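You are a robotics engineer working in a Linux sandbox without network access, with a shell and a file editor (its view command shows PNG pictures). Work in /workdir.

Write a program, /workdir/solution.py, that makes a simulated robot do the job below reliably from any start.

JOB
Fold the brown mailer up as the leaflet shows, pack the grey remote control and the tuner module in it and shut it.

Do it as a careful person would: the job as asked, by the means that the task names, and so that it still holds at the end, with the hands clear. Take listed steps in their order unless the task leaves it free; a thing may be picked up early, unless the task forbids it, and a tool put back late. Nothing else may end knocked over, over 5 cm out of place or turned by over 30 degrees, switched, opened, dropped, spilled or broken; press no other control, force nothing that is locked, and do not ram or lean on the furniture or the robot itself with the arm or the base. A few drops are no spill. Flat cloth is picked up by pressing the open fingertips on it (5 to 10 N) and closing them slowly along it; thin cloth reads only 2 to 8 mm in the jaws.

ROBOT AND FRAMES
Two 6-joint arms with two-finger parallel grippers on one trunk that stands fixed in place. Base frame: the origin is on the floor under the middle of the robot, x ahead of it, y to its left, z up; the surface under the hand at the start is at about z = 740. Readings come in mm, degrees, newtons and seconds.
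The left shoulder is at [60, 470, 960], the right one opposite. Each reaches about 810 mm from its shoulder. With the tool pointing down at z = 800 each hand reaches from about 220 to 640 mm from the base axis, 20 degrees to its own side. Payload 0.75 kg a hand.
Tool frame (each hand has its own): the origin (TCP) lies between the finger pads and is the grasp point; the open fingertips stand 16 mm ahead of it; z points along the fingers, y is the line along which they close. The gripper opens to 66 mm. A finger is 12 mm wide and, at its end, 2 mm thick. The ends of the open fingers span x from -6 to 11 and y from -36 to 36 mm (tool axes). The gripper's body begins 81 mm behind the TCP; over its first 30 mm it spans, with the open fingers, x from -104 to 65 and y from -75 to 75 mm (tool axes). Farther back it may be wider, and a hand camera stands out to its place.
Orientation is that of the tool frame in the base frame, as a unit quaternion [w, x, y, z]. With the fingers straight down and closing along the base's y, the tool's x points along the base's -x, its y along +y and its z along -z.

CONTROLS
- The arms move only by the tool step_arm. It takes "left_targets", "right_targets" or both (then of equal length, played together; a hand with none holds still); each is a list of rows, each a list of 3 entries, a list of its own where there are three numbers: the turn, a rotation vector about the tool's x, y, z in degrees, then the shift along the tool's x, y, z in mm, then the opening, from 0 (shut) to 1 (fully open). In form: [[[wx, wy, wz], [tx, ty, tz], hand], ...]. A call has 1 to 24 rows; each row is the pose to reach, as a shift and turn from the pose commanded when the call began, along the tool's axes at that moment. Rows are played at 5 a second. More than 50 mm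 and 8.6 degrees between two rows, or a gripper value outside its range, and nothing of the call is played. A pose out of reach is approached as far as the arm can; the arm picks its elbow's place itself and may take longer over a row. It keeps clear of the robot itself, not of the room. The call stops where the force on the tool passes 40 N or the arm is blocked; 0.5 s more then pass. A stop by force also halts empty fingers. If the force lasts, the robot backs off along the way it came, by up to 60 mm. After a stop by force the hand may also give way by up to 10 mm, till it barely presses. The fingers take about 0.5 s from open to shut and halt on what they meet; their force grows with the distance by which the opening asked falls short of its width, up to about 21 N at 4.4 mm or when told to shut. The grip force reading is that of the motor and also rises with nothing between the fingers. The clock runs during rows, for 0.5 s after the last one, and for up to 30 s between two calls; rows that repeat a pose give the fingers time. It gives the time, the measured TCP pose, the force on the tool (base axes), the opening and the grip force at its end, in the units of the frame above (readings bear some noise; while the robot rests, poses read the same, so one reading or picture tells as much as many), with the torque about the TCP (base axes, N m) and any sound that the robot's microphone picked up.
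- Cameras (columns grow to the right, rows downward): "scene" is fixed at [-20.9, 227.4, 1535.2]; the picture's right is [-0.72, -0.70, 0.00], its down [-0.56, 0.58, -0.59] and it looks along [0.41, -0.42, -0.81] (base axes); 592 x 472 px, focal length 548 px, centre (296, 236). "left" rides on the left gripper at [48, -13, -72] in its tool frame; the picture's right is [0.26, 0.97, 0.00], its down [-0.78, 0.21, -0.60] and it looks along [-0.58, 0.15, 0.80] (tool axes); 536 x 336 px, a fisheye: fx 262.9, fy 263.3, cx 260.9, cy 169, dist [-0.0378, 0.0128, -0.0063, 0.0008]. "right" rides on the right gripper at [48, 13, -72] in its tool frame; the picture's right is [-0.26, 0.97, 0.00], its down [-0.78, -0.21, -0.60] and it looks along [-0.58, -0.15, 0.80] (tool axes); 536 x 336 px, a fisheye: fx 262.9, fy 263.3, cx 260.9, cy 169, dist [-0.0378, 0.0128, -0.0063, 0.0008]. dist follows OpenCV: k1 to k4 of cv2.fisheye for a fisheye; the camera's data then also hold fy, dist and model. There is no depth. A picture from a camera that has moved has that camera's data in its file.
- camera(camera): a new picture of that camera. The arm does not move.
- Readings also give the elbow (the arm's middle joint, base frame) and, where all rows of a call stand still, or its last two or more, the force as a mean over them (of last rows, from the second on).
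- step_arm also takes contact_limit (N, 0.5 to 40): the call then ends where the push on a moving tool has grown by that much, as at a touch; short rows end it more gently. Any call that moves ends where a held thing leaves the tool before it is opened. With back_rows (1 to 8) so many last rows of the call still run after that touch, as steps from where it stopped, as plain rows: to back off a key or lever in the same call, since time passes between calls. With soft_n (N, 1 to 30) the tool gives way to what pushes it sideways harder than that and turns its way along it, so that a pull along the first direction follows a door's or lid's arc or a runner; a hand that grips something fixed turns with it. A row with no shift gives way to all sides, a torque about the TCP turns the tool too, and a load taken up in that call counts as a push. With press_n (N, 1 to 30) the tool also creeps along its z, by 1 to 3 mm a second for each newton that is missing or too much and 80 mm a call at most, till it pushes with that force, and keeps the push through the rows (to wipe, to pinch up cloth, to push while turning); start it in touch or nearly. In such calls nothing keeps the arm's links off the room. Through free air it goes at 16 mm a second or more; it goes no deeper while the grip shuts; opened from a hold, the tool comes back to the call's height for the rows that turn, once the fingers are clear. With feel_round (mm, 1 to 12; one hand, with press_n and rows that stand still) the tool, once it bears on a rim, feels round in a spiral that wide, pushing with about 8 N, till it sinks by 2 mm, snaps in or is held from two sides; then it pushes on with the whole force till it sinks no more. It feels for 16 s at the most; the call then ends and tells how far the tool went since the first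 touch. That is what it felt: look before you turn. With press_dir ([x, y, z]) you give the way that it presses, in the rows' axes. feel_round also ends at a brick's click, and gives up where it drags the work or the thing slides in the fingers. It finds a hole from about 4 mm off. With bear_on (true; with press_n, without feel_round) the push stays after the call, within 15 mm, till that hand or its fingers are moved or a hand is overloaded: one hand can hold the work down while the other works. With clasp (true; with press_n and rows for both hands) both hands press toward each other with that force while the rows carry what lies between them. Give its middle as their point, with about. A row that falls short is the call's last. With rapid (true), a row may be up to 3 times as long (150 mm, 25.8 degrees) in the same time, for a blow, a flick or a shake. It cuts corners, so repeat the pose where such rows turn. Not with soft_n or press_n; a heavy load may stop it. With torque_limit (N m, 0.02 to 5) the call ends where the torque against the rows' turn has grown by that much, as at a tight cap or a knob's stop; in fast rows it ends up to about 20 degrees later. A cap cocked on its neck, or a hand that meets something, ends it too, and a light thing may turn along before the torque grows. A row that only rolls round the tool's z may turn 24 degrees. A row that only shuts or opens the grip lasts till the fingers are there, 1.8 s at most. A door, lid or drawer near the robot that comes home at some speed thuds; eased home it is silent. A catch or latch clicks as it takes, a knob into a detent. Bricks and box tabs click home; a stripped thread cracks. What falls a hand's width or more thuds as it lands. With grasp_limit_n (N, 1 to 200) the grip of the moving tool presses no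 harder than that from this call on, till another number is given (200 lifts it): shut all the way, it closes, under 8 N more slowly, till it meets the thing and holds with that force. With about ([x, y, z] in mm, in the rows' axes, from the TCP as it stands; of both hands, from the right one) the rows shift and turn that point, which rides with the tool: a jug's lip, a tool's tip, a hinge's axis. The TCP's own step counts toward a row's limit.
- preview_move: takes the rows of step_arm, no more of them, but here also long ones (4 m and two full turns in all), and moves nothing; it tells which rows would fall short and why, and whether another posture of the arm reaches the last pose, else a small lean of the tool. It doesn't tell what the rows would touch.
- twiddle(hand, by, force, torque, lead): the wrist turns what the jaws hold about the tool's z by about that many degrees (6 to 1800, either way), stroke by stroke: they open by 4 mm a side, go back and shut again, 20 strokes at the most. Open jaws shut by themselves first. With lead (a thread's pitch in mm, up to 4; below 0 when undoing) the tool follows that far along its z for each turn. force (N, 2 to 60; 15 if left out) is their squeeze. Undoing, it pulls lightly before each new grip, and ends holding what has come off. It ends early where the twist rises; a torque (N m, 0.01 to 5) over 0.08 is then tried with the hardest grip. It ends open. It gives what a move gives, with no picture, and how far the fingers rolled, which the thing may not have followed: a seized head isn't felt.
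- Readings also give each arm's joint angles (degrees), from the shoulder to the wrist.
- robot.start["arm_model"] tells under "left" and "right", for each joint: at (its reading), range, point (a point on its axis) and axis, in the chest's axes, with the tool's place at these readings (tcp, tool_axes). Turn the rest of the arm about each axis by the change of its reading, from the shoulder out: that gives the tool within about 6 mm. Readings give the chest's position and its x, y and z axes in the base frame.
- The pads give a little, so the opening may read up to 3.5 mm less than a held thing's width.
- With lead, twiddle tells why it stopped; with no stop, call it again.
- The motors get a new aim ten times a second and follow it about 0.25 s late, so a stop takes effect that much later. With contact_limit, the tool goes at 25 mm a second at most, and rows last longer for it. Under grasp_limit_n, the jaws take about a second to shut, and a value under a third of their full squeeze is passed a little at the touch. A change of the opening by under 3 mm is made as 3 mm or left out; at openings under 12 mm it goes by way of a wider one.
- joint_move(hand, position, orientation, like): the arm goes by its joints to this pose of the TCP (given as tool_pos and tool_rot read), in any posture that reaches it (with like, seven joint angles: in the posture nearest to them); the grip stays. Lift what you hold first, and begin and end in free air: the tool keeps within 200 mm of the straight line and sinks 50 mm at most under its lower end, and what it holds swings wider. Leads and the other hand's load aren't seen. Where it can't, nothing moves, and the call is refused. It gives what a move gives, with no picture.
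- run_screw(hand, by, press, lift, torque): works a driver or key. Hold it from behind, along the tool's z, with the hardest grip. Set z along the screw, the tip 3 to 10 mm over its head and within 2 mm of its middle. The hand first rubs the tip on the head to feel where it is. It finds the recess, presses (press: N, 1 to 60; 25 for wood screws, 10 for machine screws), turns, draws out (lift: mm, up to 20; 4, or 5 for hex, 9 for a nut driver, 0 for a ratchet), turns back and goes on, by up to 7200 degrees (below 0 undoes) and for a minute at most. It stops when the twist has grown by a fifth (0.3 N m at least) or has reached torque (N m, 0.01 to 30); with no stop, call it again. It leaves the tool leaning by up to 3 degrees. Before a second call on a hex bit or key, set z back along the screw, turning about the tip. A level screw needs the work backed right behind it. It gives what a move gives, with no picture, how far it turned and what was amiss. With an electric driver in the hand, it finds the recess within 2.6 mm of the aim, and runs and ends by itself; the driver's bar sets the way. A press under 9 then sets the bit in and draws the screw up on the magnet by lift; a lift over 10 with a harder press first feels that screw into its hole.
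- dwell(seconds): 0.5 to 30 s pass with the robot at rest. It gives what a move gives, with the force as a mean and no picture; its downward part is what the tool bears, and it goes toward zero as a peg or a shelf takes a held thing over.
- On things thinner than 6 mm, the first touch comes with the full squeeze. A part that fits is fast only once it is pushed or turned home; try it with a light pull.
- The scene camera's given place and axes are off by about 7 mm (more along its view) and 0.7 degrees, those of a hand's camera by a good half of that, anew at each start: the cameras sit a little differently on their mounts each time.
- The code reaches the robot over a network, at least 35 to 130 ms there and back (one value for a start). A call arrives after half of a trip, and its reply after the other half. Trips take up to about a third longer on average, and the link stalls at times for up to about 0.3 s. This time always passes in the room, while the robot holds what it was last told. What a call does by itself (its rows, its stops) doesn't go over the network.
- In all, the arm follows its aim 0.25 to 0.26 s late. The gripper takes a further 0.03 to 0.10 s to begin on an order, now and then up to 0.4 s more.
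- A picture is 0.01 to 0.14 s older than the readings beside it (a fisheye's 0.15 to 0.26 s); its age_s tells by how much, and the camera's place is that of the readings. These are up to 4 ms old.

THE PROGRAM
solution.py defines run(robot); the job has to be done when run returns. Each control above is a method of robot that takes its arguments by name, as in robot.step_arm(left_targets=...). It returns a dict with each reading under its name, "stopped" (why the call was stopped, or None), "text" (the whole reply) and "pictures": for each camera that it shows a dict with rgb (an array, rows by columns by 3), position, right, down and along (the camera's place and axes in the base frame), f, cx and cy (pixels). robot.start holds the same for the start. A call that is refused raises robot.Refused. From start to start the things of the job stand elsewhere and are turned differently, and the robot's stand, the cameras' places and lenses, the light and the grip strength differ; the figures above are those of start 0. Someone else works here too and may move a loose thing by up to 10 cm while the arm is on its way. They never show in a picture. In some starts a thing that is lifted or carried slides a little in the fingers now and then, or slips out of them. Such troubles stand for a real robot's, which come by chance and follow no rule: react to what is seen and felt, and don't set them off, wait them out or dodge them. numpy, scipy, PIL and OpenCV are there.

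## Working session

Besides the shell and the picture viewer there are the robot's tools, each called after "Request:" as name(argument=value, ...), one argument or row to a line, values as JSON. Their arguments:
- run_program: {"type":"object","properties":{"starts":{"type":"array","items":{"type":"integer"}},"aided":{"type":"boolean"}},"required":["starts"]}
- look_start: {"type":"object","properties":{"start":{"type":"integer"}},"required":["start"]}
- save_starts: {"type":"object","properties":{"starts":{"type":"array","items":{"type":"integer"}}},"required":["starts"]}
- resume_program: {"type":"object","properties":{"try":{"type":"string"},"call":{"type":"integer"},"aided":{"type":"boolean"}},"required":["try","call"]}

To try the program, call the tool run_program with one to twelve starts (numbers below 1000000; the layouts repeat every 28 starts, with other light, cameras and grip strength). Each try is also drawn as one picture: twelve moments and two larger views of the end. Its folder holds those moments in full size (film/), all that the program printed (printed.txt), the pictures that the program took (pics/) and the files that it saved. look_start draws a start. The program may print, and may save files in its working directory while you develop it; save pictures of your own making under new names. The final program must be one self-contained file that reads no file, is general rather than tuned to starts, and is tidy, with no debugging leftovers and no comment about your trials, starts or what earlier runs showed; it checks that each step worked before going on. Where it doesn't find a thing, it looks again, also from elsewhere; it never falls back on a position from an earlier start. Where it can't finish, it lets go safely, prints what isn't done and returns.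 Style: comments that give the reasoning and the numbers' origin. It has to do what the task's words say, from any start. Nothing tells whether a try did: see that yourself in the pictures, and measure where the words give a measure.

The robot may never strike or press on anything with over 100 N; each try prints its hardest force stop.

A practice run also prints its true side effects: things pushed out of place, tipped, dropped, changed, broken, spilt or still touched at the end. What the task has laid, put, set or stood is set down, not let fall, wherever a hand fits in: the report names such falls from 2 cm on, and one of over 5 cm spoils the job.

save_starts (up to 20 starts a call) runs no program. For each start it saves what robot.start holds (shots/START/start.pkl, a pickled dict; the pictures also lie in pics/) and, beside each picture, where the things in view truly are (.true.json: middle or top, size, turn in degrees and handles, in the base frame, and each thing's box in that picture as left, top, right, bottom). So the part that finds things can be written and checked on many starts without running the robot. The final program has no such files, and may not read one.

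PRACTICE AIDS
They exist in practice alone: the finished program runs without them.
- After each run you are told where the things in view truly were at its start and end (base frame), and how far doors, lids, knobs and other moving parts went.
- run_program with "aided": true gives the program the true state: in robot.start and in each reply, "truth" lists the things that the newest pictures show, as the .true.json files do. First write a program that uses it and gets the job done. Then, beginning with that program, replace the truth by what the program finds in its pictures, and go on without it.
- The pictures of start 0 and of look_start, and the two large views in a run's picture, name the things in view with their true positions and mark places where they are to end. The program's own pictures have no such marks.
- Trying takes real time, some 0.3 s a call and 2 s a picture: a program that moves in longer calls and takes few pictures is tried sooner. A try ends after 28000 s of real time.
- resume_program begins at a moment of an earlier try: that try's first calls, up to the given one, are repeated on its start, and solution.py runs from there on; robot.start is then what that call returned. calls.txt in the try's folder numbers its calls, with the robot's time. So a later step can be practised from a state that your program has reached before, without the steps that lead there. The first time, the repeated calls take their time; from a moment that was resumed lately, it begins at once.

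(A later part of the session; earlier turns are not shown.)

```bash
cd /workdir && ls && cat dev/f2.py && cat dev/m.py && cat dev/hl.py
```

```text
an1.py
an2.py
an3.py
cam0.py
clear.py
dev
dq.py
dry.py
dv.py
mk.sh
pics
rs.sh
runs
shots
solution.py
srch.py
start0
tools.py
tr.py
v
def dr(a): return A(*cs(a))
O2=A(93.3,1.4)
def side_scoop(b,h,N=9,top=34):
    track(b); scoop(b,h,(-3,221),(0,-1),60,aim(-90,82,-90),1,N,[range(1,22),range(22,top+1,1)]); track(b); b.mark('scooped')
def side_roll(b,h,X=-18,r=38,tilt=-15):
    track(b); n=LR[h]
    def put(P,p,o,F=(0,0),f=1): return fp(b,h,(X,*P),aim(-90,p,-90)@rot((0,1,0),tilt),o/66,f),o/66,force(b,h,(0,*F))
    b.jgo(h,put((232,40),55,66)[0],1.); b.go(h,put((230,3),45,66)[0],mm=12,hold=1); b.go(h,[put(P,45,66)[0] for P in((205,4),(180,7))],mm=6); st(b,h,'under')
    def rise(a): return put(O2+np.interp(a,[0,20,75,90],[85,78,78,80])*dr(a+5),45,66,1.3*dr(a+110))
    for aa in (range(2,31,2),range(33,61,3),range(63,91,3)):
        b.ang['outer'+n]=aa[0]; b.play({h:[rise(a) for a in aa]}); st(b,h,f' {aa[-1]}')
    b.play({h:[put(w[:2],45,w[2],(-1.5,-1.5)) for w in A([82,82,66],[77,83,66],[72,84,66],[72,84,66],[72,84,40],[72,84,20],[72,84,20])]}); st(b,h,' over')
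    b.play({h:[put(w[:2],45,w[2],(-1.5,-1)) for w in A([76,81,23],[80,78,27],[84,76,31],[88,73,36],[92,69,40],[96,65,44],[96,60,46],[96,56,48])]}); st(b,h,' spread')
    def roll(f):
        p=np.interp(f,[155,180,210,240,270],[45,56,68,80,91]); be=max(10,f-195)
        P=A(93.3,62.5)+6.8*dr(90+be)+np.interp(f,[155,170],[35,r])*dr(f)+np.interp(f,[130,180],[3.4,1.4])*dr(f-90)
        return put(P,p,min((95.5-P[0])/cs(p)[1],66),np.interp(f,[180,270],[2,0])*dr(f+90),-1)
    for ff in (range(155,181,2),range(182,211,2),range(213,241,3),range(243,262,3)):
        b.ang.update({'outer'+n:90,'top'+n:(ff[3]-90)/2,'inner'+n:(ff[3]-90)/2}); b.play({h:[roll(f) for f in ff]}); st(b,h,f' {ff[-1]}',[OTHER[h]],f=-1)
    b.mark('rolled')
    b.go(h,put((90,24),90,0.)[0],0.,hold=4); st(b,h,'shut',[OTHER[h]])
    b.go(h,b.want[h],.5,hold=3); st(b,h,'open',[OTHER[h]])
def main(b):
    b.restore('/workdir/runs/031_start10','scooped'); b.ang.update(b.tang)
    if dry(b): b.ang['back']=87
    side_roll(b,'right')
def cs(a): return np.cos(np.radians(a)),np.sin(np.radians(a))
OTHER={'left':'right','right':'left'}; LR={'left':'L','right':'R'}
def dry(b): return type(b.r).__name__=='Fake'
def snap(b):
    if dry(b): b.r.snap(b)
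def tipz(b,h,f=1):
    return xf(inv(b.B)@b.tool(h),A(2,f*SIDE[h]*(b.last[h+'_grip_width']/2+1),16.5))*[1,SIDE[h],1]
def st(b,h,tag='',pics=(),f=1):
    for c in pics: b.pic(c)
    now={k:round(v) for k,v in b.tang.items()}; old=getattr(b,'shown',{}); b.shown=now
    b.say(tag,h[0],'#%d'%b.ncall,'tip',tipz(b,h,f).round(1),'Ft %.1f'%b.load(h)[0],'w',b.last[h+'_grip_width'],' '.join(f'{k}={v}' for k,v in now.items() if v!=old.get(k,0)),'B',b.tB[:2,3].round(),round(np.degrees(np.arctan2(b.tB[1,0],b.tB[0,0]))))
def track(b):
    if not dry(b): b.B=b.tB.copy(); b.ang=dict(b.tang)
def fp(b,h,p,R,g=0.,f=0):
    """box-frame pose (given for the left side, mirrored for the right) putting the inner tip edge of finger f at p"""
    s=SIDE[h]; M=np.diag([1,s,1]); return at_tip(b.B,M@A(*p),M@R@M,A(2,f*s*33*g,16.5))
def force(b,h,F): return b.B[:3,:3]@(A(*F)*[1,SIDE[h],1])
def lowest(R,f):
    C=A(*[(x-2,f*y,0) for x in(-3.5,7.5) for y in(0,2)]); return -(C@R.T)[:,2].min()
def up(b,h,dz,g=None):
    T=b.want[h].copy(); T[2,3]+=dz; b.go(h,T,g)
def park(b,h): up(b,h,80); b.jgo(h,PARK[h])
def hold_down(b,h,p,R=aim(-90,60,0),F=18,g=0.):
    b.jgo(h,fp(b,h,(p[0],p[1],p[2]+80),R),g)
    b.go(h,fp(b,h,(p[0],p[1],p[2]+6),R),mm=15)
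    T=fp(b,h,p,R); b.play({h:[(T,g,A(0,0,-F*k)) for k in (.2,.4,.7,1)]}); st(b,h,'hold',f=0)
def let_go(b,h):
    b.play({h:[(b.want[h],b.grip[h],A(0,0,-12*k)) for k in (.6,.3,0)]}); up(b,h,80)
def scoop(b,h,edge,d,L,R,f=1,F=4,top=55,hold=18,back=.5):
    """friction lift of a flap of length L; returns P(a,z): finger pose a inward of the hinge"""
    d=A(*d,0); e=A(*edge,lowest(R,f)); n=np.cross(d,(0,0,1))
    P=lambda a,z,g=1.,lean=0,tilt=0: fp(b,h,e+d*(a+L)+A(0,0,z),rot(d,lean)@rot(n,tilt)@R,g,f)
    ff=lambda a: force(b,h,(d*cs(a)[0]-A(0,0,cs(a)[1]))*F*.7)
    b.jgo(h,P(-L-6,80),1.); b.go(h,P(-L-6,6),mm=15); b.go(h,[P(-L-6,-.5),P(-L-1,-.5)],mm=2); st(b,h,'scoop',f=f)
    o=OTHER[h]; brace=lambda k:(b.want[o],b.grip[o],A(0,0,-hold)-ff(0)*k*back)
    b.play({h:[(P(-L+2,-.5),0.,ff(0)*k) for k in(.3,.6,1)],o:[brace(k) for k in(.3,.6,1)]},grasp_limit_n=F); st(b,h,' shut',f=f)
    for aa in (range(1,13),range(13,22),range(22,37,2),range(39,top+1,3)):
        b.play({h:[(P(-L*cs(a)[0]+2,L*cs(a)[1]),0.,ff(a)) for a in aa]}); st(b,h,f" {aa[-1]} {b.last[h+'_grasp_force']}",f=f)
    c,s=cs(top); b.play({h:[(P(-L*c-a,L*s+z),1.,ff(top)*k) for a,z,k in((0,2,.5),(5,6,0))],o:[brace(.5),brace(0)]},grasp_limit_n=200)
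    b.go(h,P(-L-6,L*s+6),mm=15); st(b,h,' off',[h],f=f)
    return P
def fold(b,h,P,L,r,a1,g=.8,lean=0,tilt=0):
    b.go(h,[P(-L-6,8,g,0,tilt),P(-L+5,9,g,0,tilt)],g,mm=10); st(b,h,' under')
    def Q(a):
        c,s=cs(a); q=np.interp(a,[10,45],[L-5,r]); return P(-q*c-1.4*s,q*s-1.4*c,g,lean*np.clip((a-40)/70,0,1),tilt*np.clip((140-a)/60,0,1))
    b.go(h,[Q(a) for a in range(20,61,10)],mm=10); st(b,h,' up'); b.go(h,[Q(a) for a in range(70,91,10)],mm=10); st(b,h,' up')
    b.go(h,[Q(a) for a in range(100,a1+1,10)],mm=10,hold=2); st(b,h,' folded',[h])
```

```bash
cd /workdir && cat dev/base.py dev/model.py dev/bot.py
```

```text
import numpy as np, cv2, pickle, time
from scipy.spatial.transform import Rotation as Rot
from scipy.optimize import least_squares
A=lambda *a: np.array(a,float)
def unit(v):
    v=np.asarray(v,float); return v/np.linalg.norm(v)
def rot(axis,deg): return Rot.from_rotvec(unit(axis)*deg,degrees=True).as_matrix()
def rotvec(R): return Rot.from_matrix(R).as_rotvec(degrees=True)
def fromvec(w): return Rot.from_rotvec(w,degrees=True).as_matrix()
def pose(p=(0,0,0),R=None):
    T=np.eye(4); T[:3,3]=p
    if R is not None: T[:3,:3]=R
    return T
inv=np.linalg.inv
def xf(T,P): return np.asarray(P,float)@T[:3,:3].T+T[:3,3]
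def turn_about(p,axis,deg):
    R=rot(axis,deg); return pose(np.asarray(p,float)-R@np.asarray(p,float),R)
def frame(z,y):
    z=unit(z); y=np.asarray(y,float); y=unit(y-z*(y@z)); return np.c_[np.cross(y,z),y,z]
def q2R(q): return Rot.from_quat([q[1],q[2],q[3],q[0]]).as_matrix()
def blend(T0,T1,s):
    return pose(T0[:3,3]+s*(T1[:3,3]-T0[:3,3]),T0[:3,:3]@fromvec(s*rotvec(T0[:3,:3].T@T1[:3,:3])))
SIDE={'left':1,'right':-1}
def rx(a): c,s=np.cos(a),np.sin(a); return np.array([[1,0,0],[0,c,-s],[0,s,c]])
def ry(a): c,s=np.cos(a),np.sin(a); return np.array([[c,0,s],[0,1,0],[-s,0,c]])
def rz(a): c,s=np.cos(a),np.sin(a); return np.array([[c,-s,0],[s,c,0],[0,0,1]])
UP,UPF,FORE,HAND=299.9,59.4,300.0,199.8
def fk(h,q,full=False):
    """q: six joint angles in degrees"""
    s=SIDE[h]; a=np.radians(q); p0=A(60,470*s,960)
    R1=rz(-s*a[0]); R2=R1@ry(a[1]); p1=p0+R2@A(UPF,0,UP); R3=R2@ry(a[2]); p2=p1+R3@A(0,0,FORE)
    R4=R3@rz(-s*a[3]); R5=R4@ry(a[4]); R6=R5@rz(-s*a[5]); p3=p2+R6@A(0,0,HAND)
    T=pose(p3,R6)
    if full: return T,[p0,p0,p1,p2,p2,p2],[-s*R1[:,2],R2[:,1],R3[:,1],-s*R4[:,2],R5[:,1],-s*R6[:,2]],[R1,R2,R3,R4,R5,R6]
    return T
def joints(r,h): return np.array(r[h+'_joint angles'])[[0,1,3,4,5,6]]
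def read_pose(r,h): return pose(r[h+'_tool_pos'],q2R(r[h+'_tool_rot']))
QLO=A(-175,-104,2,-175,6,-175); QHI=A(175,70,178,175,126,175)
def ik(h,T,near=None):
    s=SIDE[h]; w=T[:3,3]-HAND*T[:3,2]-A(60,470*s,960)
    a0=-s*np.arctan2(w[1],w[0]); r=np.hypot(w[0],w[1]); d=np.linalg.norm(w); L=np.hypot(UP,UPF); o=np.arctan2(UPF,UP)
    c=(d*d-L*L-FORE*FORE)/(2*L*FORE)
    if abs(c)>1: return None
    e=np.arccos(c); a1=np.arctan2(r,w[2])-np.arctan2(FORE*np.sin(e),L+FORE*c)-o; a2=e+o
    M=(rz(-s*a0)@ry(a1+a2)).T@T[:3,:3]
    b=np.arccos(np.clip(M[2,2],-1,1)); f=np.arctan2(M[1,2],M[0,2]); g=np.arctan2(M[2,1],-M[2,0])
    out=[]
    for ff,bb,gg in((f,b,g),(f+np.pi,-b,g+np.pi)):
        q=np.degrees([a0,a1,a2,-s*ff,bb,-s*gg]); q=(q+180)%360-180; out.append(q)
    return out[0]
def margin(q): return -99 if q is None else float(min((q-QLO).min(),(QHI-q).min()))
def aim(head,pitch,roll=0.):
    """tool pointing along heading (deg from +x), pitch below level; roll 0 = jaws level, camera below/behind"""
    return rz(np.radians(head))@ry(np.radians(90+pitch))@rz(np.radians(roll))
TABLE=740.; CARD=2.8
def _mirror(P): return [(x,-y) for x,y in P]
def _back(P): return [(-x,y) for x,y in P]
def _sym(P): return P+_mirror(P)[::-1]
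_EAR=[(60.5,90),(60.5,140),(63,143),(99.5,143),(113.3,118.5),(115.3,90)]
PANELS={'floor':(None,None,None,_sym([(-56.4,93.3),(56.4,93.3)])),
 'front':('floor',(-56.4,0),(0,1),_sym([(-107.5,0.1),(-108.8,5),(-112.5,8.7),(-117.5,10),(-117.5,90),(-56.4,90)])),
 'back':('floor',(56.4,0),(0,-1),_sym([(56.4,90),(117.6,90)])),
 'lid':('back',(117.6,0),(0,-1),_sym([(117.6,82.4),(227.2,82.4)])),
 'tuck':('lid',(227.2,0),(0,-1),_sym([(227.2,78.5),(260,78.5),(268.4,76.8),(275.6,72),(280.3,65),(282,56.5)]))}
for _n,_s in(('L',1),('R',-1)):
    _m=(lambda P:P) if _s>0 else _mirror
    PANELS['fear'+_n]=('front',(0,90*_s),(_s,0),_m(_back(_EAR)))
    PANELS['bear'+_n]=('back',(0,90*_s),(_s,0),_m(_EAR))
    PANELS['outer'+_n]=('floor',(0,93.3*_s),(_s,0),_m([(-58,93.3),(-58,154.4),(58,154.4),(58,93.3)]))
    PANELS['top'+_n]=('outer'+_n,(0,154.4*_s),(_s,0),_m([(-54,154.4),(-54,161.2),(54,161.2),(54,154.4)]))
    PANELS['inner'+_n]=('top'+_n,(0,161.2*_s),(_s,0),_m([(-54,161.2),(-51,221),(-40,221),(-38,224),(-21,224),(-19,221),(19,221),(21,224),(38,224),(40,221),(51,221),(54,161.2)]))
    PANELS['wing'+_n]=('lid',(0,82.4*_s),(_s,0),_m([(120.7,82.4),(122.3,92),(127.5,103.5),(136.5,114),(149.5,125),(166,135),(202.5,135),(220.5,82.4)]))
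HINGES=[n for n in PANELS if n!='floor']
def panel_poses(B,ang):
    """B: pose of the box frame (origin on the table under the floor's middle)"""
    T={'floor':B@pose((0,0,CARD/2))}
    for n in HINGES:
        par,p,a,_=PANELS[n]; T[n]=T[par]@turn_about((*p,0),(*a,0),ang.get(n,0.))
    return T
def box_pose(x,y,yaw): return pose((x,y,TABLE),rz(np.radians(yaw)))
def cam_pose(pic):
    U,_,V=np.linalg.svd(np.c_[pic['right'],pic['down'],pic['along']]); return pose(pic['position'],U@V)
def lens(pic,q):
    if 'dist' in pic:
        r=np.hypot(q[...,0],q[...,1])+1e-9; th=np.arctan2(r,q[...,2]); k=pic['dist']; t2=th*th
        td=th*(1+t2*(k[0]+t2*(k[1]+t2*(k[2]+t2*k[3]))))
        return np.stack([pic['f']*td*q[...,0]/r+pic['cx'],pic['fy']*td*q[...,1]/r+pic['cy']],-1)
    z=np.maximum(q[...,2],1.)
    return np.stack([pic['f']*q[...,0]/z+pic['cx'],pic['f']*q[...,1]/z+pic['cy']],-1)
def project(pic,C,P): return lens(pic,(np.asarray(P,float)-C[:3,3])@C[:3,:3])
def rays(pic,uv):
    uv=np.asarray(uv,float); x=(uv[...,0]-pic['cx'])/pic['f']; y=(uv[...,1]-pic['cy'])/pic.get('fy',pic['f'])
    if 'dist' not in pic:
        d=np.stack([x,y,np.ones_like(x)],-1); return d/np.linalg.norm(d,axis=-1,keepdims=True)
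    td=np.hypot(x,y)+1e-9; th=td.copy(); k=pic['dist']
    for _ in range(6): t2=th*th; th=td/(1+t2*(k[0]+t2*(k[1]+t2*(k[2]+t2*k[3]))))
    return np.stack([np.sin(th)*x/td,np.sin(th)*y/td,np.cos(th)],-1)
def dense(P,step=3.):
    P=np.array(P,float); out=[]
    for a,b in zip(P,np.roll(P,-1,0)):
        n=int(np.linalg.norm(b-a)/step)+1; out+=[a+(b-a)*k/n for k in range(n)]
    return np.array(out)
def overlay(pic,C,B,ang,scale=1,col=(0,255,255),im=None):
    if im is None: im=cv2.resize(pic['rgb'][...,::-1],None,fx=scale,fy=scale,interpolation=cv2.INTER_CUBIC)
    T=panel_poses(B,ang)
    for n in PANELS:
        P=dense(PANELS[n][3]); P=xf(T[n],np.c_[P,np.full(len(P),CARD/2)]); q=(P-C[:3,3])@C[:3,:3]
        uv=(lens(pic,q)+.5)*scale-.5; ok=q[:,2]>5
        for i in range(len(P)):
            if ok[i] and ok[i-1] and abs(uv[i]).max()<5000: cv2.line(im,tuple((uv[i-1]*16).astype(int)),tuple((uv[i]*16).astype(int)),col,1,cv2.LINE_AA,4)
    return im
TNAME={'front':'front wall','back':'back wall','lid':'lid','tuck':'tuck flap'}
for _n,_w in(('L','left'),('R','right')):
    for _k,_v in dict(fear='front ear',bear='back ear',outer='outer wall',top='wall top',inner='inner wall',wing='lid wing').items(): TNAME[_k+_n]=_w+' '+_v
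def true_box(truth,ang=None):
    T={t['name']:t for t in (truth['things'] if isinstance(truth,dict) else truth)}; ang=dict(ang or {})
    for n in HINGES:
        t=T.get('brown mailer '+TNAME[n])
        if t: ang[n]=t['now']
    m=T.get('brown mailer')
    return (box_pose(m['centre'][0],m['centre'][1],m['yaw']+90) if m else None),ang
MOUNT={h:pose((48,-12.8*s,-71.7),Rot.from_matrix(A([.256*s,-.775,-.577],[.967,.206*s,.153*s],[0,-.597,.802])).as_matrix()) for h,s in SIDE.items()}
FRICTION=A(.22,.6,.35,.15,.25,.15)
STIFF=A(.75,4.7,4.,.19,.7,.19)
def give(h,q,F):
    T,P,Ax,_=fk(h,q,True); tip=xf(T,(0,0,16))
    return np.array([np.cross(a,tip-p)@F/1000 for a,p in zip(Ax,P)])/STIFF
def grav(h,q):
    T,P,Ax,R=fk(h,q,True); pts=[((P[1]+P[2])/2,.8,1),(P[2]+(P[3]-P[2])*.45,.75,2),(P[3]+T[:3,2]*90,.9,4)]
    return np.array([0]+[sum(m*((c[0]-P[j][0])*Ax[j][1]-(c[1]-P[j][1])*Ax[j][0]) for c,m,k in pts if k>=j)*9.81e-3 for j in range(1,5)]+[0])
PRIOR=A(.7,.7,.7,3,3,3, 8,8,8,.6,.6,.6, 3,3,6,.4,.4,.4, .01,.1,.15,.6,.4,.01)
def true_tool(h,x,q,T,g=None):
    g=grav(h,q) if g is None else g
    S=A(60,470*SIDE[h],960); R=fromvec(x[9:12])
    return pose(S-R@S+x[6:9],R)@fk(h,q+x[:6]+g*x[18:24])@inv(fk(h,q))@T
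def mount(h,x): return MOUNT[h]@pose(x[12:15],fromvec(x[15:18]))
def err6(E): return np.r_[E[:3,3],rotvec(E[:3,:3])]
class Bot:
    def __init__(s,robot):
        s.r=robot; s.last=robot.start; s.log=[]; s.ncall=0
        s.cmd={h:read_pose(s.last,h) for h in SIDE}
        s.grip={h:1.0 for h in SIDE}; s.x={h:np.zeros(24) for h in SIDE}
        s.want={h:s.cmd[h] for h in SIDE}; s.qw={h:s.q(h) for h in SIDE}; s.lead={h:np.zeros(6) for h in SIDE}
        s.views=[]; s.B=None; s.ang={}; s.tang={}; s.tB=None; s.lines=[]; s.states={}
    KEEP=('cmd','grip','x','want','qw','lead','views','B','ang','tang','tB','ncall','last')
    def mark(s,name):
        import copy
        s.states[name]=copy.deepcopy({k:getattr(s,k) for k in s.KEEP}); s.say('MARK',name,'call',s.ncall)
    def restore(s,path,name):
        for k,v in pickle.load(open(path+'/states.pkl','rb'))[name].items(): setattr(s,k,v)
    def say(s,*a): s.lines.append(' '.join(str(np.round(x,1)) if isinstance(x,(np.ndarray,float)) else str(x) for x in a))
    def save(s):
        pickle.dump(s.log,open('log.pkl','wb')); pickle.dump(s.states,open('states.pkl','wb')); open('say.txt','w').write('\n'.join(s.lines)+'\n')
    def q(s,h): return joints(s.last,h)
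    def tool(s,h): return true_tool(h,s.x[h],s.q(h),read_pose(s.last,h))
    def to_read(s,h,T,near):
        R=T
        for _ in range(4):
            q=ik(h,R,near)
            if q is None: return None
            R=R@inv(true_tool(h,s.x[h],q,R))@T
        return ik(h,R,near)
    def note(s,kind,r,**k):
        s.ncall+=1
        if r.get('truth'):
            B,s.tang=true_box(r['truth'],s.tang); s.tB=s.tB if B is None else B
        s.log.append(dict(kind=kind,r={a:b for a,b in r.items() if a!='text'},want=dict(s.want),tool={h:s.tool(h) for h in SIDE},grip=dict(s.grip),x=dict(s.x),B=s.B,tB=s.tB,tang=dict(s.tang),ncall=s.ncall,**k))
    def play(s,paths,comp=1.,**kw):
        n=max(len(p) for p in paths.values()); plan={}
        for h,p in paths.items():
            q=s.qw[h]; lead=s.lead[h]; plan[h]=[]
            for T,g,*F in p+[p[-1]]*(n-len(p)):
                q1=s.to_read(h,T,q)
                if margin(q1)<1 or abs(q1-q).max()>40: raise RuntimeError(f'{h} cannot reach {T[:3,3].round()} {q1} from {q}')
                lead=np.clip(lead+4*(q1-q),-FRICTION,FRICTION); q=q1
                plan[h].append((fk(h,q+comp*lead+(give(h,q,F[0]) if F else 0)),g,T,q,lead))
        if type(s.r).__name__=='Fake': s.r.check(s,plan)
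        for i in range(0,n,24):
            args={}
            for h,p in plan.items():
                I=inv(s.cmd[h]); args[h+'_targets']=[[rotvec((I@e[0])[:3,:3]).tolist(),(I@e[0])[:3,3].tolist(),float(e[1])] for e in p[i:i+24]]
            r=s.r.step_arm(**args,**kw); s.last=r
            for h,p in plan.items():
                s.cmd[h],s.grip[h],s.want[h],s.qw[h],s.lead[h]=p[min(i+23,n-1)]
                if 'press_n' in kw: s.sync(h)
            if r['stopped']:
                for h in SIDE: s.sync(h)
            s.note('move',r)
            if r['stopped']: s.say('STOP',r['stopped'][:70]); break
            for k in r:
                if 'out of reach' in k: raise RuntimeError(k[:5]+r[k])
                if 'sound' in k or 'heard' in k: s.say('SOUND',k,r[k])
            extra=[l for l in r['text'].split('\n') if not l.startswith(('t:','left','right','chest','truth','stops so far'))]
            if extra: s.say('TEXT',extra)
        return r
    def load(s,h):
        q=s.q(h); T,P,Ax,_=fk(h,q,True); qc=ik(h,s.cmd[h]); tq=(qc-q-s.lead[h])*STIFF; d=xf(T,TIP)-P[0]
        return -SIDE[h]*tq[0]/np.hypot(*d[:2])*1000,tq
    def sync(s,h): s.cmd[h]=read_pose(s.last,h); s.want[h]=s.tool(h); s.qw[h]=ik(h,s.cmd[h],s.q(h)); s.lead[h]=np.zeros(6)
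    def line(s,h,Ts,g=None,mm=30,deg=6,hold=0):
        rows=[];T0=s.want[h];g=s.grip[h] if g is None else g
        for T in (Ts if isinstance(Ts,list) else [Ts]):
            n=int(max(np.linalg.norm(T[:3,3]-T0[:3,3])/mm,np.linalg.norm(rotvec(T0[:3,:3].T@T[:3,:3]))/deg))+1
            rows+=[(blend(T0,T,k/n),g) for k in range(1,n+1)]; T0=T
        return rows+[rows[-1]]*hold
    def jline(s,h,T,g=None,mm=30,deg=6,hold=0):
        """straight in joint space"""
        g=s.grip[h] if g is None else g; q0=s.qw[h]; q1=s.to_read(h,T,q0)
        if margin(q1)<1: raise RuntimeError(f'{h} cannot reach {T[:3,3].round()} {q1}')
        Ts=[true_tool(h,s.x[h],q,fk(h,q)) for q in np.linspace(q0,q1,max(2,int(abs(q1-q0).max()/2)+2))]
        cost=np.cumsum([0]+[max(np.linalg.norm(b[:3,3]-a[:3,3])/mm,np.linalg.norm(rotvec(a[:3,:3].T@b[:3,:3]))/deg,1e-6) for a,b in zip(Ts,Ts[1:])])
        n=int(cost[-1])+1; u=np.interp(np.arange(1,n+1)/n*cost[-1],cost,np.linspace(0,1,len(Ts)))
        rows=[(true_tool(h,s.x[h],q,fk(h,q)),g) for q in q0+(q1-q0)*u[:,None]]
        return rows+[rows[-1]]*hold
    def go(s,h,Ts,g=None,mm=30,deg=6,hold=0,F=None,**kw):
        rows=s.line(h,Ts,g,mm,deg,hold)
        return s.play({h:rows if F is None else [r+(s.B[:3,:3]@A(*F),) for r in rows]},**kw)
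    def jgo(s,h,T,g=None,mm=30,deg=6,hold=0,**kw): return s.play({h:s.jline(h,T,g,mm,deg,hold)},**kw)
    def pic(s,c):
        r=s.r.camera(camera=c); s.note('pic',r,cam=c,read=dict(s.last,pictures=None,text=None)); return r['pictures'][c]
    def cam(s,h,pic):
        T=cam_pose(pic)@inv(MOUNT[h]); return true_tool(h,s.x[h],s.q(h),T)@mount(h,s.x[h])
    def show(s,h,tag=''):
        d=s.tool(h); c=s.want[h]; R=s.B[:3,:3].T
        s.say(tag,h[0],'#',s.ncall,'tip',xf(inv(s.B)@d,(2,0,16)),'err',R@(d[:3,3]-c[:3,3]),'F',R@s.last[h+'_ft_force'],'w',s.last[h+'_grip_width'],s.last[h+'_grasp_force'])
    def angles(s,tag=''):
        s.say(tag,'#',s.ncall,{k:round(v) for k,v in s.tang.items() if abs(v)>.5},None if s.tB is None else np.r_[s.tB[:2,3],np.degrees(np.arctan2(s.tB[1,0],s.tB[0,0]))])
    def add_view(s,h,pic):
        C,n,m,info=fit_view(pic,s.B,s.cam(h,pic),sum(v[0]==h for v in s.views)<3)
        s.say('view',h,n,m,err6(inv(s.cam(h,pic))@C))
        s.rms=0
        if n>60 and m<.35:
            cov=inv(info)+np.diag(A(.4,.4,.4,.12,.12,.12)**2); q=s.q(h)
            s.views.append((h,q,cam_pose(pic)@inv(MOUNT[h]),inv(s.B)@C,np.linalg.cholesky(inv(cov)).T,grav(h,q)))
            s.solve()
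    def solve(s):
        B0=s.B
        def unpack(z): return B0@pose((z[0],z[1],0),rz(np.radians(z[2]))),{'left':z[3:27],'right':z[27:]}
        def res(z):
            B,x=unpack(z)
            return np.concatenate([W@err6(inv(B@C)@true_tool(h,x[h],q,T,g)@mount(h,x[h])) for h,q,T,C,W,g in s.views]+[x['left']/PRIOR,x['right']/PRIOR,z[:3]/A(30,30,5)])
        r=least_squares(res,np.r_[0,0,0,s.x['left'],s.x['right']],loss='soft_l1',f_scale=2,x_scale=np.r_[5,5,1,PRIOR,PRIOR],max_nfev=8)
        s.B,s.x=unpack(r.x); s.rms=np.sqrt(np.mean(r.fun[:-51]**2))
        for h in SIDE: s.want[h]=true_tool(h,s.x[h],s.qw[h],fk(h,s.qw[h]))
def fit_view(pic,B,C0,coarse):
    mask=finger_mask(pic['rgb'])
    if coarse:
        f=cv2.GaussianBlur(pic['rgb'].astype(np.float32),(0,0),1); R=f[...,0]
        card=((R-f[...,1]>.06*R)&(f[...,1]-f[...,2]>.08*R)&(R>70)).astype(np.float32); M=cv2.GaussianBlur(np.where(mask,0,2*card-1).astype(np.float32),(0,0),3)
        Pi=xf(B,np.c_[OUT-8*OUTN,np.full(len(OUT),CARD)])[::3]; Po=xf(B,np.c_[OUT+8*OUTN,np.full(len(OUT),CARD)])[::3]; P=np.r_[Pi,Po]; sg=np.r_[np.ones(len(Pi)),-np.ones(len(Po))]
        best=[]
        for a in np.arange(-10,10.1,1.5):
          for b in np.arange(-10,10.1,1.5):
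            for c in np.arange(-6,6.1,3):
                C=C0@pose(R=fromvec((a,b,c))); uv=project(pic,C,P); best.append((map_coordinates(M,uv.T[::-1],order=1)@sg,a,b,c))
        C0=C0@pose(R=fromvec(max(best)[1:]))
    x=np.zeros(6); mk=lambda x:C0@pose(x[:3],fromvec(x[3:]))
    for rad in (16,12,8,5,3,3):
        P,uv,n=flat_matches(pic,mk(x),B,rad,mask)
        if len(P)<20: return C0,0,9,None
        f=lambda x:np.r_[((project(pic,mk(x),P)-uv)*n).sum(1),x[:3]/20*rad/3,x[3:]/6*rad/3]
        r=least_squares(f,x,loss='cauchy',f_scale=rad/5); x=r.x
    e=r.fun[:-6]
    return mk(x),len(e),float(np.median(abs(e))),r.jac.T@r.jac/1.0**2
TIP=A(2,0,16)
def at_tip(B,p,R,tip=TIP): return B@pose(np.asarray(p,float)-R@tip,R)
PARK={h:pose((330,330*SIDE[h],1000),aim(-20*SIDE[h],90)) for h in SIDE}
def calibrate(b):
    b.play({h:b.jline(h,PARK[h],1.) for h in SIDE})
    for h,s in SIDE.items():
        for x,y,z,hd,pt,rl in [(0,90,200,-20,90,0),(20,60,130,-40,75,70),(0,150,100,-90,55,0),(60,120,100,-110,60,-70),(60,80,110,-70,85,-80),(-60,100,100,-20,60,30),(0,20,100,-60,60,-90),(0,20,100,-60,60,90),(0,100,160,-60,80,0)]:
            T=pose(b.B[:3,3]+A(x,y*s,z),aim(hd*s,pt,rl*s))
            if margin(b.to_read(h,T,b.qw[h]))<3: b.say('skip',x,y,z); continue
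            b.jgo(h,T,hold=2); b.add_view(h,b.pic(h))
        b.jgo(h,PARK[h])
        b.say(h,b.x[h],'rms',b.rms)
    b.say('B',b.B[:3,3],np.degrees(np.arctan2(b.B[1,0],b.B[0,0])))
def run(robot):
    b=Bot(robot)
    np.set_printoptions(suppress=True,linewidth=250)
    try: main(b)
    finally: b.save()
```

```bash
cd /workdir && cat dev/f1.py && cat mk.sh rs.sh dry.py
```

```text
def flap(b,h,edge,d,L,R,f):
    d=A(*d,0); e=A(*edge,lowest(R,f)); n=np.cross(d,(0,0,1))
    return lambda a,z,g=1.,lean=0,tilt=0: fp(b,h,e+d*(a+L)+A(0,0,z),rot(d,lean)@rot(n,tilt)@R,g,f)
def scoop(b,h,edge,d,L,R,f,F,stages):
    P=flap(b,h,edge,d,L,R,f); d=A(*d,0); o=OTHER[h]
    ff=lambda a: force(b,h,(d*cs(a)[0]-A(0,0,cs(a)[1]))*F*.75)
    b.jgo(h,P(-L-7,80),1.); b.go(h,P(-L-7,5),mm=15); b.go(h,[P(-L-7,-1.5),P(-L-2,-1.5)],mm=2)
    brace=lambda k:(b.want[o],b.grip[o],A(0,0,-12)-ff(0)*k*max(0,1-4/F))
    b.play({h:[(P(-L,-1.5),0.,ff(0)*k) for k in(.3,.6,1)],o:[brace(k) for k in(.3,.6,1)]},grasp_limit_n=F); st(b,h,'shut',f=f)
    for aa in stages:
        b.play({h:[(P(-L*cs(a)[0],L*cs(a)[1]),0.,ff(a)) for a in aa]}); st(b,h,f" {aa[-1]} {b.last[h+'_grasp_force']}",f=f)
    top=aa[-1]; c,s=cs(top); b.play({h:[(P(-L*c-a,L*s+z),1.,ff(top)*k) for a,z,k in((0,1,.5),(5,3,0))],o:[brace(.5),brace(0)]},grasp_limit_n=200)
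    b.go(h,P(-L-7,L*s+3),mm=15); st(b,h,' off',[h],f=f)
    return P
def front_wall(b,h):
    scoop(b,h,(-117.5,40),(1,0),61,aim(0,84,90),-1,9,[range(1,15),range(15,29)]); track(b)
    P=flap(b,h,(-117.5,30),(1,0),61,aim(0,84,90),-1)
    b.go(h,P(-68,-.5),mm=10,hold=1); b.go(h,P(-57,-.5),mm=4); st(b,h,' under',f=-1)
    def Q(a):
        c,s=cs(a); q=np.interp(a,[0,50],[58,50]); k=np.clip((a-30)/70,0,1); m=np.interp(a,[0,30,90,160],[1,1.6,2.5,4])
        return P(-q*c-1.4*s,max(q*s-1.4*c,0),np.interp(a,[60,120],[1,.5]),-20*k,-6*k),np.interp(a,[60,120],[1,.5]),force(b,h,A(m*(s if a>90 else 1),0,m*min(c,0)))
    for aa in(range(3,31,3),range(35,91,5),range(95,146,5)):
        b.ang['front']=aa[0]; b.play({h:[Q(a) for a in aa]}); st(b,h,f' {aa[-1]}',f=-1)
    b.ang['front']=85; b.play({h:[Q(a)[:2] for a in range(135,69,-10)]}); up(b,h,70); st(b,h,'front',[h])
def front_ear(b,h,roll=90):
    b.ang['front']=76; track(b); th=b.ang['front']; W=turn_about((-56.4,0,1.4),(0,1,0),th); u,v=41,38
    def E(a,du=0):
        T=W@turn_about((0,90,1.4),(1,0,0),a)@pose((-56.4-u-du,90+v,1.4),aim(0,0,roll)); return fp(b,h,T[:3,3],T[:3,:3])
    e=b.ang.get('fear'+LR[h],0)
    b.jgo(h,E(e,60),.5); b.go(h,E(e),mm=15,hold=1); b.go(h,E(e),0.,hold=2); st(b,h,'pinch',f=0); b.ang['fear'+LR[h]]=85
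    b.go(h,[E(a) for a in np.linspace(e,90,16)[1:]],deg=8); st(b,h,' ear',f=0)
    b.go(h,[E(a) for a in range(97,156,7)],deg=8,hold=1); st(b,h,' ear',[h],f=0)
    b.go(h,[E(a) for a in range(146,80,-7)],deg=8); b.go(h,E(83),.3,hold=1); b.go(h,E(83,50)); st(b,h,'fear',[h],f=0)
def back_ear(b,h):
    track(b); P=scoop(b,h,(82,143),(0,-1),53,aim(-90,80,-90),1,4,[range(1,22),range(23,55,2)])
    fold(b,h,P,53,42,160,tilt=15); b.ang['bear'+LR[h]]=85
    b.go(h,[P(10,45,.8),P(-10,70,.8),P(-10,110,.8)]); st(b,h,'bear',[h])
def back_wall(b,h):
    u,v=34,44; r=np.hypot(u,v); e0=np.degrees(np.arctan2(v,u)); o=OTHER[h]
    def G(a,lean):
        c,s=cs(a+e0); R=aim(0,90-lean,180); return fp(b,h,A(56.4+r*c,90,1.4+r*s)+8*R[:,2],R)
    track(b); T=G(0,0); T[2,3]+=60; b.jgo(h,T,.4)
    b.go(h,G(0,-8),.4,mm=15,hold=1); b.go(h,G(0,-8),0.,hold=2); st(b,h,'pinch',f=0)
    def row(a):
        c,s=cs(a+e0); m=np.interp(a,[0,8,40,55,90],[0,2,2.5,3.5,3.5])
        return G(a,np.interp(a,[0,45,90],[-8,28,28])),0.,force(b,h,(-m*s,0,m*c))
    for aa in (range(2,23,2),range(24,47,2),range(49,68,3),range(70,92,3)):
        b.ang['back']=aa[3]; b.play({h:[row(a) for a in aa]}); st(b,h,f'swing {aa[-1]}',f=0)
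    b.ang['back']=90
def prop(b,h):
    track(b); R=aim(-90,45,180); P=lambda y,z,x=0:fp(b,h,(59+x,y,z),R,1.,1 if R[0,1]>0 else -1)
    b.jgo(h,P(170,100,14),1.); b.go(h,[P(100,25,14),P(68,12,14)],mm=15); b.go(h,P(68,9,0),mm=4,hold=1); st(b,h,'prop',f=0)
    b.play({h:[(P(68,5),1.,A(0,0,-12*k)) for k in (.2,.4,.7,1)]}); st(b,h,'prop',[h,OTHER[h]],f=0); snap(b)
HR=aim(-90,60,180)
def walls(b):
    hold_down(b,'left',(35,55,4),HR,F=12); track(b); h='right'
    front_wall(b,h); b.mark('front'); front_ear(b,h); back_ear(b,h); b.jgo(h,PARK[h]); b.mark('rears')
def walls2(b):
    b.ang.update(b.tang); h='right'
    let_go(b,'left'); track(b); hold_down(b,'left',(-5,42,4),aim(-90,60,180),F=12); back_wall(b,h); b.mark('swing')
    let_go(b,'left'); b.go('left',fp(b,'left',(-5,170,110),HR)); st(b,h,'alone',['left'],f=0); prop(b,'left')
    b.play({h:[(b.want[h],.3)]*3}); st(b,h,'open',f=0); b.go(h,b.want[h]@pose((0,0,-60))); st(b,h,'away',[h,'scene'],f=0); b.mark('back')
#!/bin/bash
cd /workdir; cat dev/base.py dev/model.py dev/fit0.py dev/bot.py $(for f in "$@"; do echo dev/$f.py; done) > solution.py
#!/bin/bash
cd /workdir; d=$(ls -d runs/* | tail -1); echo $d; cut -c1-${1:-240} $d/say.txt
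"""Kinematic stand-in for the robot: checks row limits and joint limits of a script before a real try."""
from dv import *
import runpy
CHECK=os.environ.get('CHECK','1')=='1'; SNAPS=[]
class Refused(Exception): pass
class Fake:
    Refused=Refused
    def __init__(s,start):
        s.start=start; s.r=dict(start); s.T={h:read_pose(start,h) for h in SIDE}; s.q={h:joints(start,h) for h in SIDE}; s.n=0
    def step_arm(s,left_targets=None,right_targets=None,**k):
        s.n+=1
        for h,rows in(('left',left_targets),('right',right_targets)):
            if rows is None: continue
            assert len(rows)<=24; prev=np.eye(4)
            for i,(w,t,g) in enumerate(rows):
                D=pose(t,fromvec(w)); E=inv(prev)@D; prev=D
                assert np.linalg.norm(E[:3,3])<=50 and np.linalg.norm(rotvec(E[:3,:3]))<=8.6,(s.n,h,i,E[:3,3],rotvec(E[:3,:3]))
                q=ik(h,s.T[h]@D,s.q[h]); assert margin(q)>0,('limit',s.n,h,i,q); assert abs(q-s.q[h]).max()<60,('jump',s.n,h,q,s.q[h]); s.q[h]=q
            s.T[h]=T=s.T[h]@D; x=Rot.from_matrix(T[:3,:3]).as_quat()
            s.r=dict(s.r); s.r[h+'_tool_pos']=T[:3,3].tolist(); s.r[h+'_tool_rot']=x[[3,0,1,2]].tolist(); s.r[h+'_joint angles']=np.insert(s.q[h],2,0).tolist(); s.r[h+'_grip_width']=66*g
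        return s.r
    def check(s,b,plan):
        if not CHECK: return
        n=len(next(iter(plan.values()))); worst={}
        for i in sorted(set(list(range(0,n,2))+[n-1])):
            Ts=dict(b.want); gs=dict(b.grip)
            for h in plan: Ts[h]=plan[h][i][2]; gs[h]=plan[h][i][1]
            for k,v in clearances(b.B,b.ang,Ts,gs,list(plan)).items():
                if v<worst.get(k,(1e9,))[0]: worst[k]=(v,i)
        bad=[f'{a}/{c}:{v:.0f}@{i}' for (a,c),(v,i) in worst.items() if v<(15 if a=='l' else 8) and c!='deck' and not(a[1:]=='root' and 'ear' in c and v>1)]
        m=min(margin(e[3]) for p in plan.values() for e in p)
        import inspect; fr=[f'{f.function}:{f.lineno}' for f in inspect.stack() if f.function not in('check','play','go','jgo','run','<module>')][:2]
        if bad or m<12: print(b.ncall,fr,n,' '.join(bad),f'margin {m:.0f}' if m<12 else '')
    def snap(s,b): SNAPS.extend(render(b.B,b.ang,b.want,b.grip))
    def camera(s,camera): return dict(stopped=None,text='',pictures=s.start['pictures'],truth=s.start.get('truth'))
    def dwell(s,seconds): return s.r
if __name__=='__main__':
    st=pickle.load(open(f'shots/{sys.argv[1]}/start_t.pkl','rb')); os.makedirs('/tmp/dry',exist_ok=True); os.chdir('/tmp/dry')
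    
    if len(sys.argv)>2: st=dict(pickle.load(open(rundir(int(sys.argv[2]))+"/states.pkl","rb"))[sys.argv[3]]["last"],pictures=st["pictures"],text="")
    f=Fake(st)
    try: runpy.run_path('/workdir/solution.py')['run'](f); print('dry ok',f.n,'calls')
    except Exception as e:
        import traceback; print([f"{x.name}:{x.lineno}" for x in traceback.extract_tb(e.__traceback__)][2:],repr(e))
    finally:
        if SNAPS: mosaic(SNAPS,'/workdir/v/b.png',3,1)
```

Request:
resume_program(
  try="031_start10",
  call=99,
  aided=true,
)

```text
start 10: the program ran to its end; ended at 238 s after 20 calls; force stops 0; side effects: mailer is still touched; mailer right inner is still touched; picture: runs/036_start10/film.png
truly, at the start (base frame, mm): brown mailer middle [372.0, -4.0, 741.0], turned -90.0 degrees; grey remote control middle [371.0, -353.0, 749.0], turned 87.0 degrees; brown mailer inside top [376.0, -3.0, 743.0], turned -90.0 degrees; tuner module middle [395.0, 300.0, 748.0], turned 51.0 degrees; brown mailer right front ear middle [287.0, -119.0, 741.0], turned to -0.0 degrees (shut 90.0, open 0.0); brown mailer right outer wall middle [372.0, -128.0, 741.0], turned to -0.0 degrees (shut 90.0, open 0.0); brown mailer right wall top middle [373.0, -161.0, 741.0], turned to 0.0 degrees (shut 90.0, open 0.0); brown mailer right inner wall middle [373.0, -195.0, 741.0], turned to 0.0 degrees (shut 90.0, open 0.0); brown mailer left front ear middle [285.0, 111.0, 741.0], turned to -0.0 degrees (shut 90.0, open 0.0); brown mailer front wall middle [285.0, -4.0, 741.0], turned to 0.0 degrees (shut 90.0, open 0.0); brown mailer left outer wall middle [371.0, 120.0, 741.0], turned to -0.0 degrees (shut 90.0, open 0.0); brown mailer right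 back ear middle [458.0, -118.0, 741.0], turned to 0.0 degrees (shut 90.0, open 0.0); brown mailer left wall top middle [370.0, 154.0, 741.0], turned to 0.0 degrees (shut 90.0, open 0.0); brown mailer left inner wall middle [370.0, 188.0, 741.0], turned to 0.0 degrees (shut 90.0, open 0.0); brown mailer back wall middle [459.0, -3.0, 741.0], turned to -0.0 degrees (shut 90.0, open 0.0); brown mailer left back ear middle [456.0, 112.0, 741.0], turned to 0.0 degrees (shut 90.0, open 0.0)
truly, at the end (base frame, mm): brown mailer middle [376.0, -2.0, 741.0], turned -89.0 degrees; grey remote control middle [371.0, -353.0, 749.0], turned 87.0 degrees; brown mailer inside top [380.0, -2.0, 743.0], turned -89.0 degrees; tuner module middle [395.0, 300.0, 748.0], turned 51.0 degrees; brown mailer right inner wall middle [377.0, -67.0, 801.0], turned to 98.5 degrees (shut 90.0, open 0.0); brown mailer right wall top middle [378.0, -96.0, 806.0], turned to 8.9 degrees (shut 90.0, open 0.0); brown mailer right front ear middle [335.0, -80.0, 775.0], turned to 122.0 degrees (shut 90.0, open 0.0); brown mailer right outer wall middle [378.0, -96.0, 772.0], turned to 88.6 degrees (shut 90.0, open 0.0); brown mailer left outer wall middle [374.0, 122.0, 742.0], turned to 0.0 degrees (shut 90.0, open 0.0); brown mailer left back ear middle [460.0, 114.0, 742.0], turned to 0.2 degrees (shut 90.0, open 0.0); brown mailer front wall middle [313.0, -3.0, 771.0], turned to 76.9 degrees (shut 90.0, open 0.0); brown mailer back wall middle [463.0, 0.0, 741.0], turned to 0.0 degrees (shut 90.0, open 0.0); brown mailer left wall top middle [373.0, 156.0, 742.0], turned to -0.0 degrees (shut 90.0, open 0.0); brown mailer left front ear middle [308.0, 111.0, 769.0], turned to -5.7 degrees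 (shut 90.0, open 0.0); brown mailer right back ear middle [463.0, -92.0, 766.0], turned to 87.2 degrees (shut 90.0, open 0.0); brown mailer left inner wall middle [372.0, 189.0, 742.0], turned to -0.0 degrees (shut 90.0, open 0.0)
truly, parts that move: brown mailer right front ear turns from 90 (shut) to 0 (open) degrees: -0 at the start, -0 to 142.8 on the way, 122 at the end; brown mailer right outer wall turns from 90 (shut) to 0 (open) degrees: -0 at the start, -0 to 94.7 on the way, 88.6 at the end; brown mailer right wall top turns from 90 (shut) to 0 (open) degrees: 0 at the start, 0 to 13 on the way, 8.9 at the end; brown mailer right inner wall turns from 90 (shut) to 0 (open) degrees: 0 at the start, 0 to 98.5 on the way, 98.5 at the end; brown mailer left front ear turns from 90 (shut) to 0 (open) degrees: -0 at the start, -5.8 to -0 on the way, -5.7 at the end; brown mailer front wall turns from 90 (shut) to 0 (open) degrees: 0 at the start, 0 to 83.1 on the way, 76.9 at the end; brown mailer left outer wall turns from 90 (shut) to 0 (open) degrees: -0 at the start, -0 to -0 on the way, 0 at the end; brown mailer right back ear turns from 90 (shut) to 0 (open) degrees: 0 at the start, 0 to 87.2 on the way, 87.2 at the end
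```

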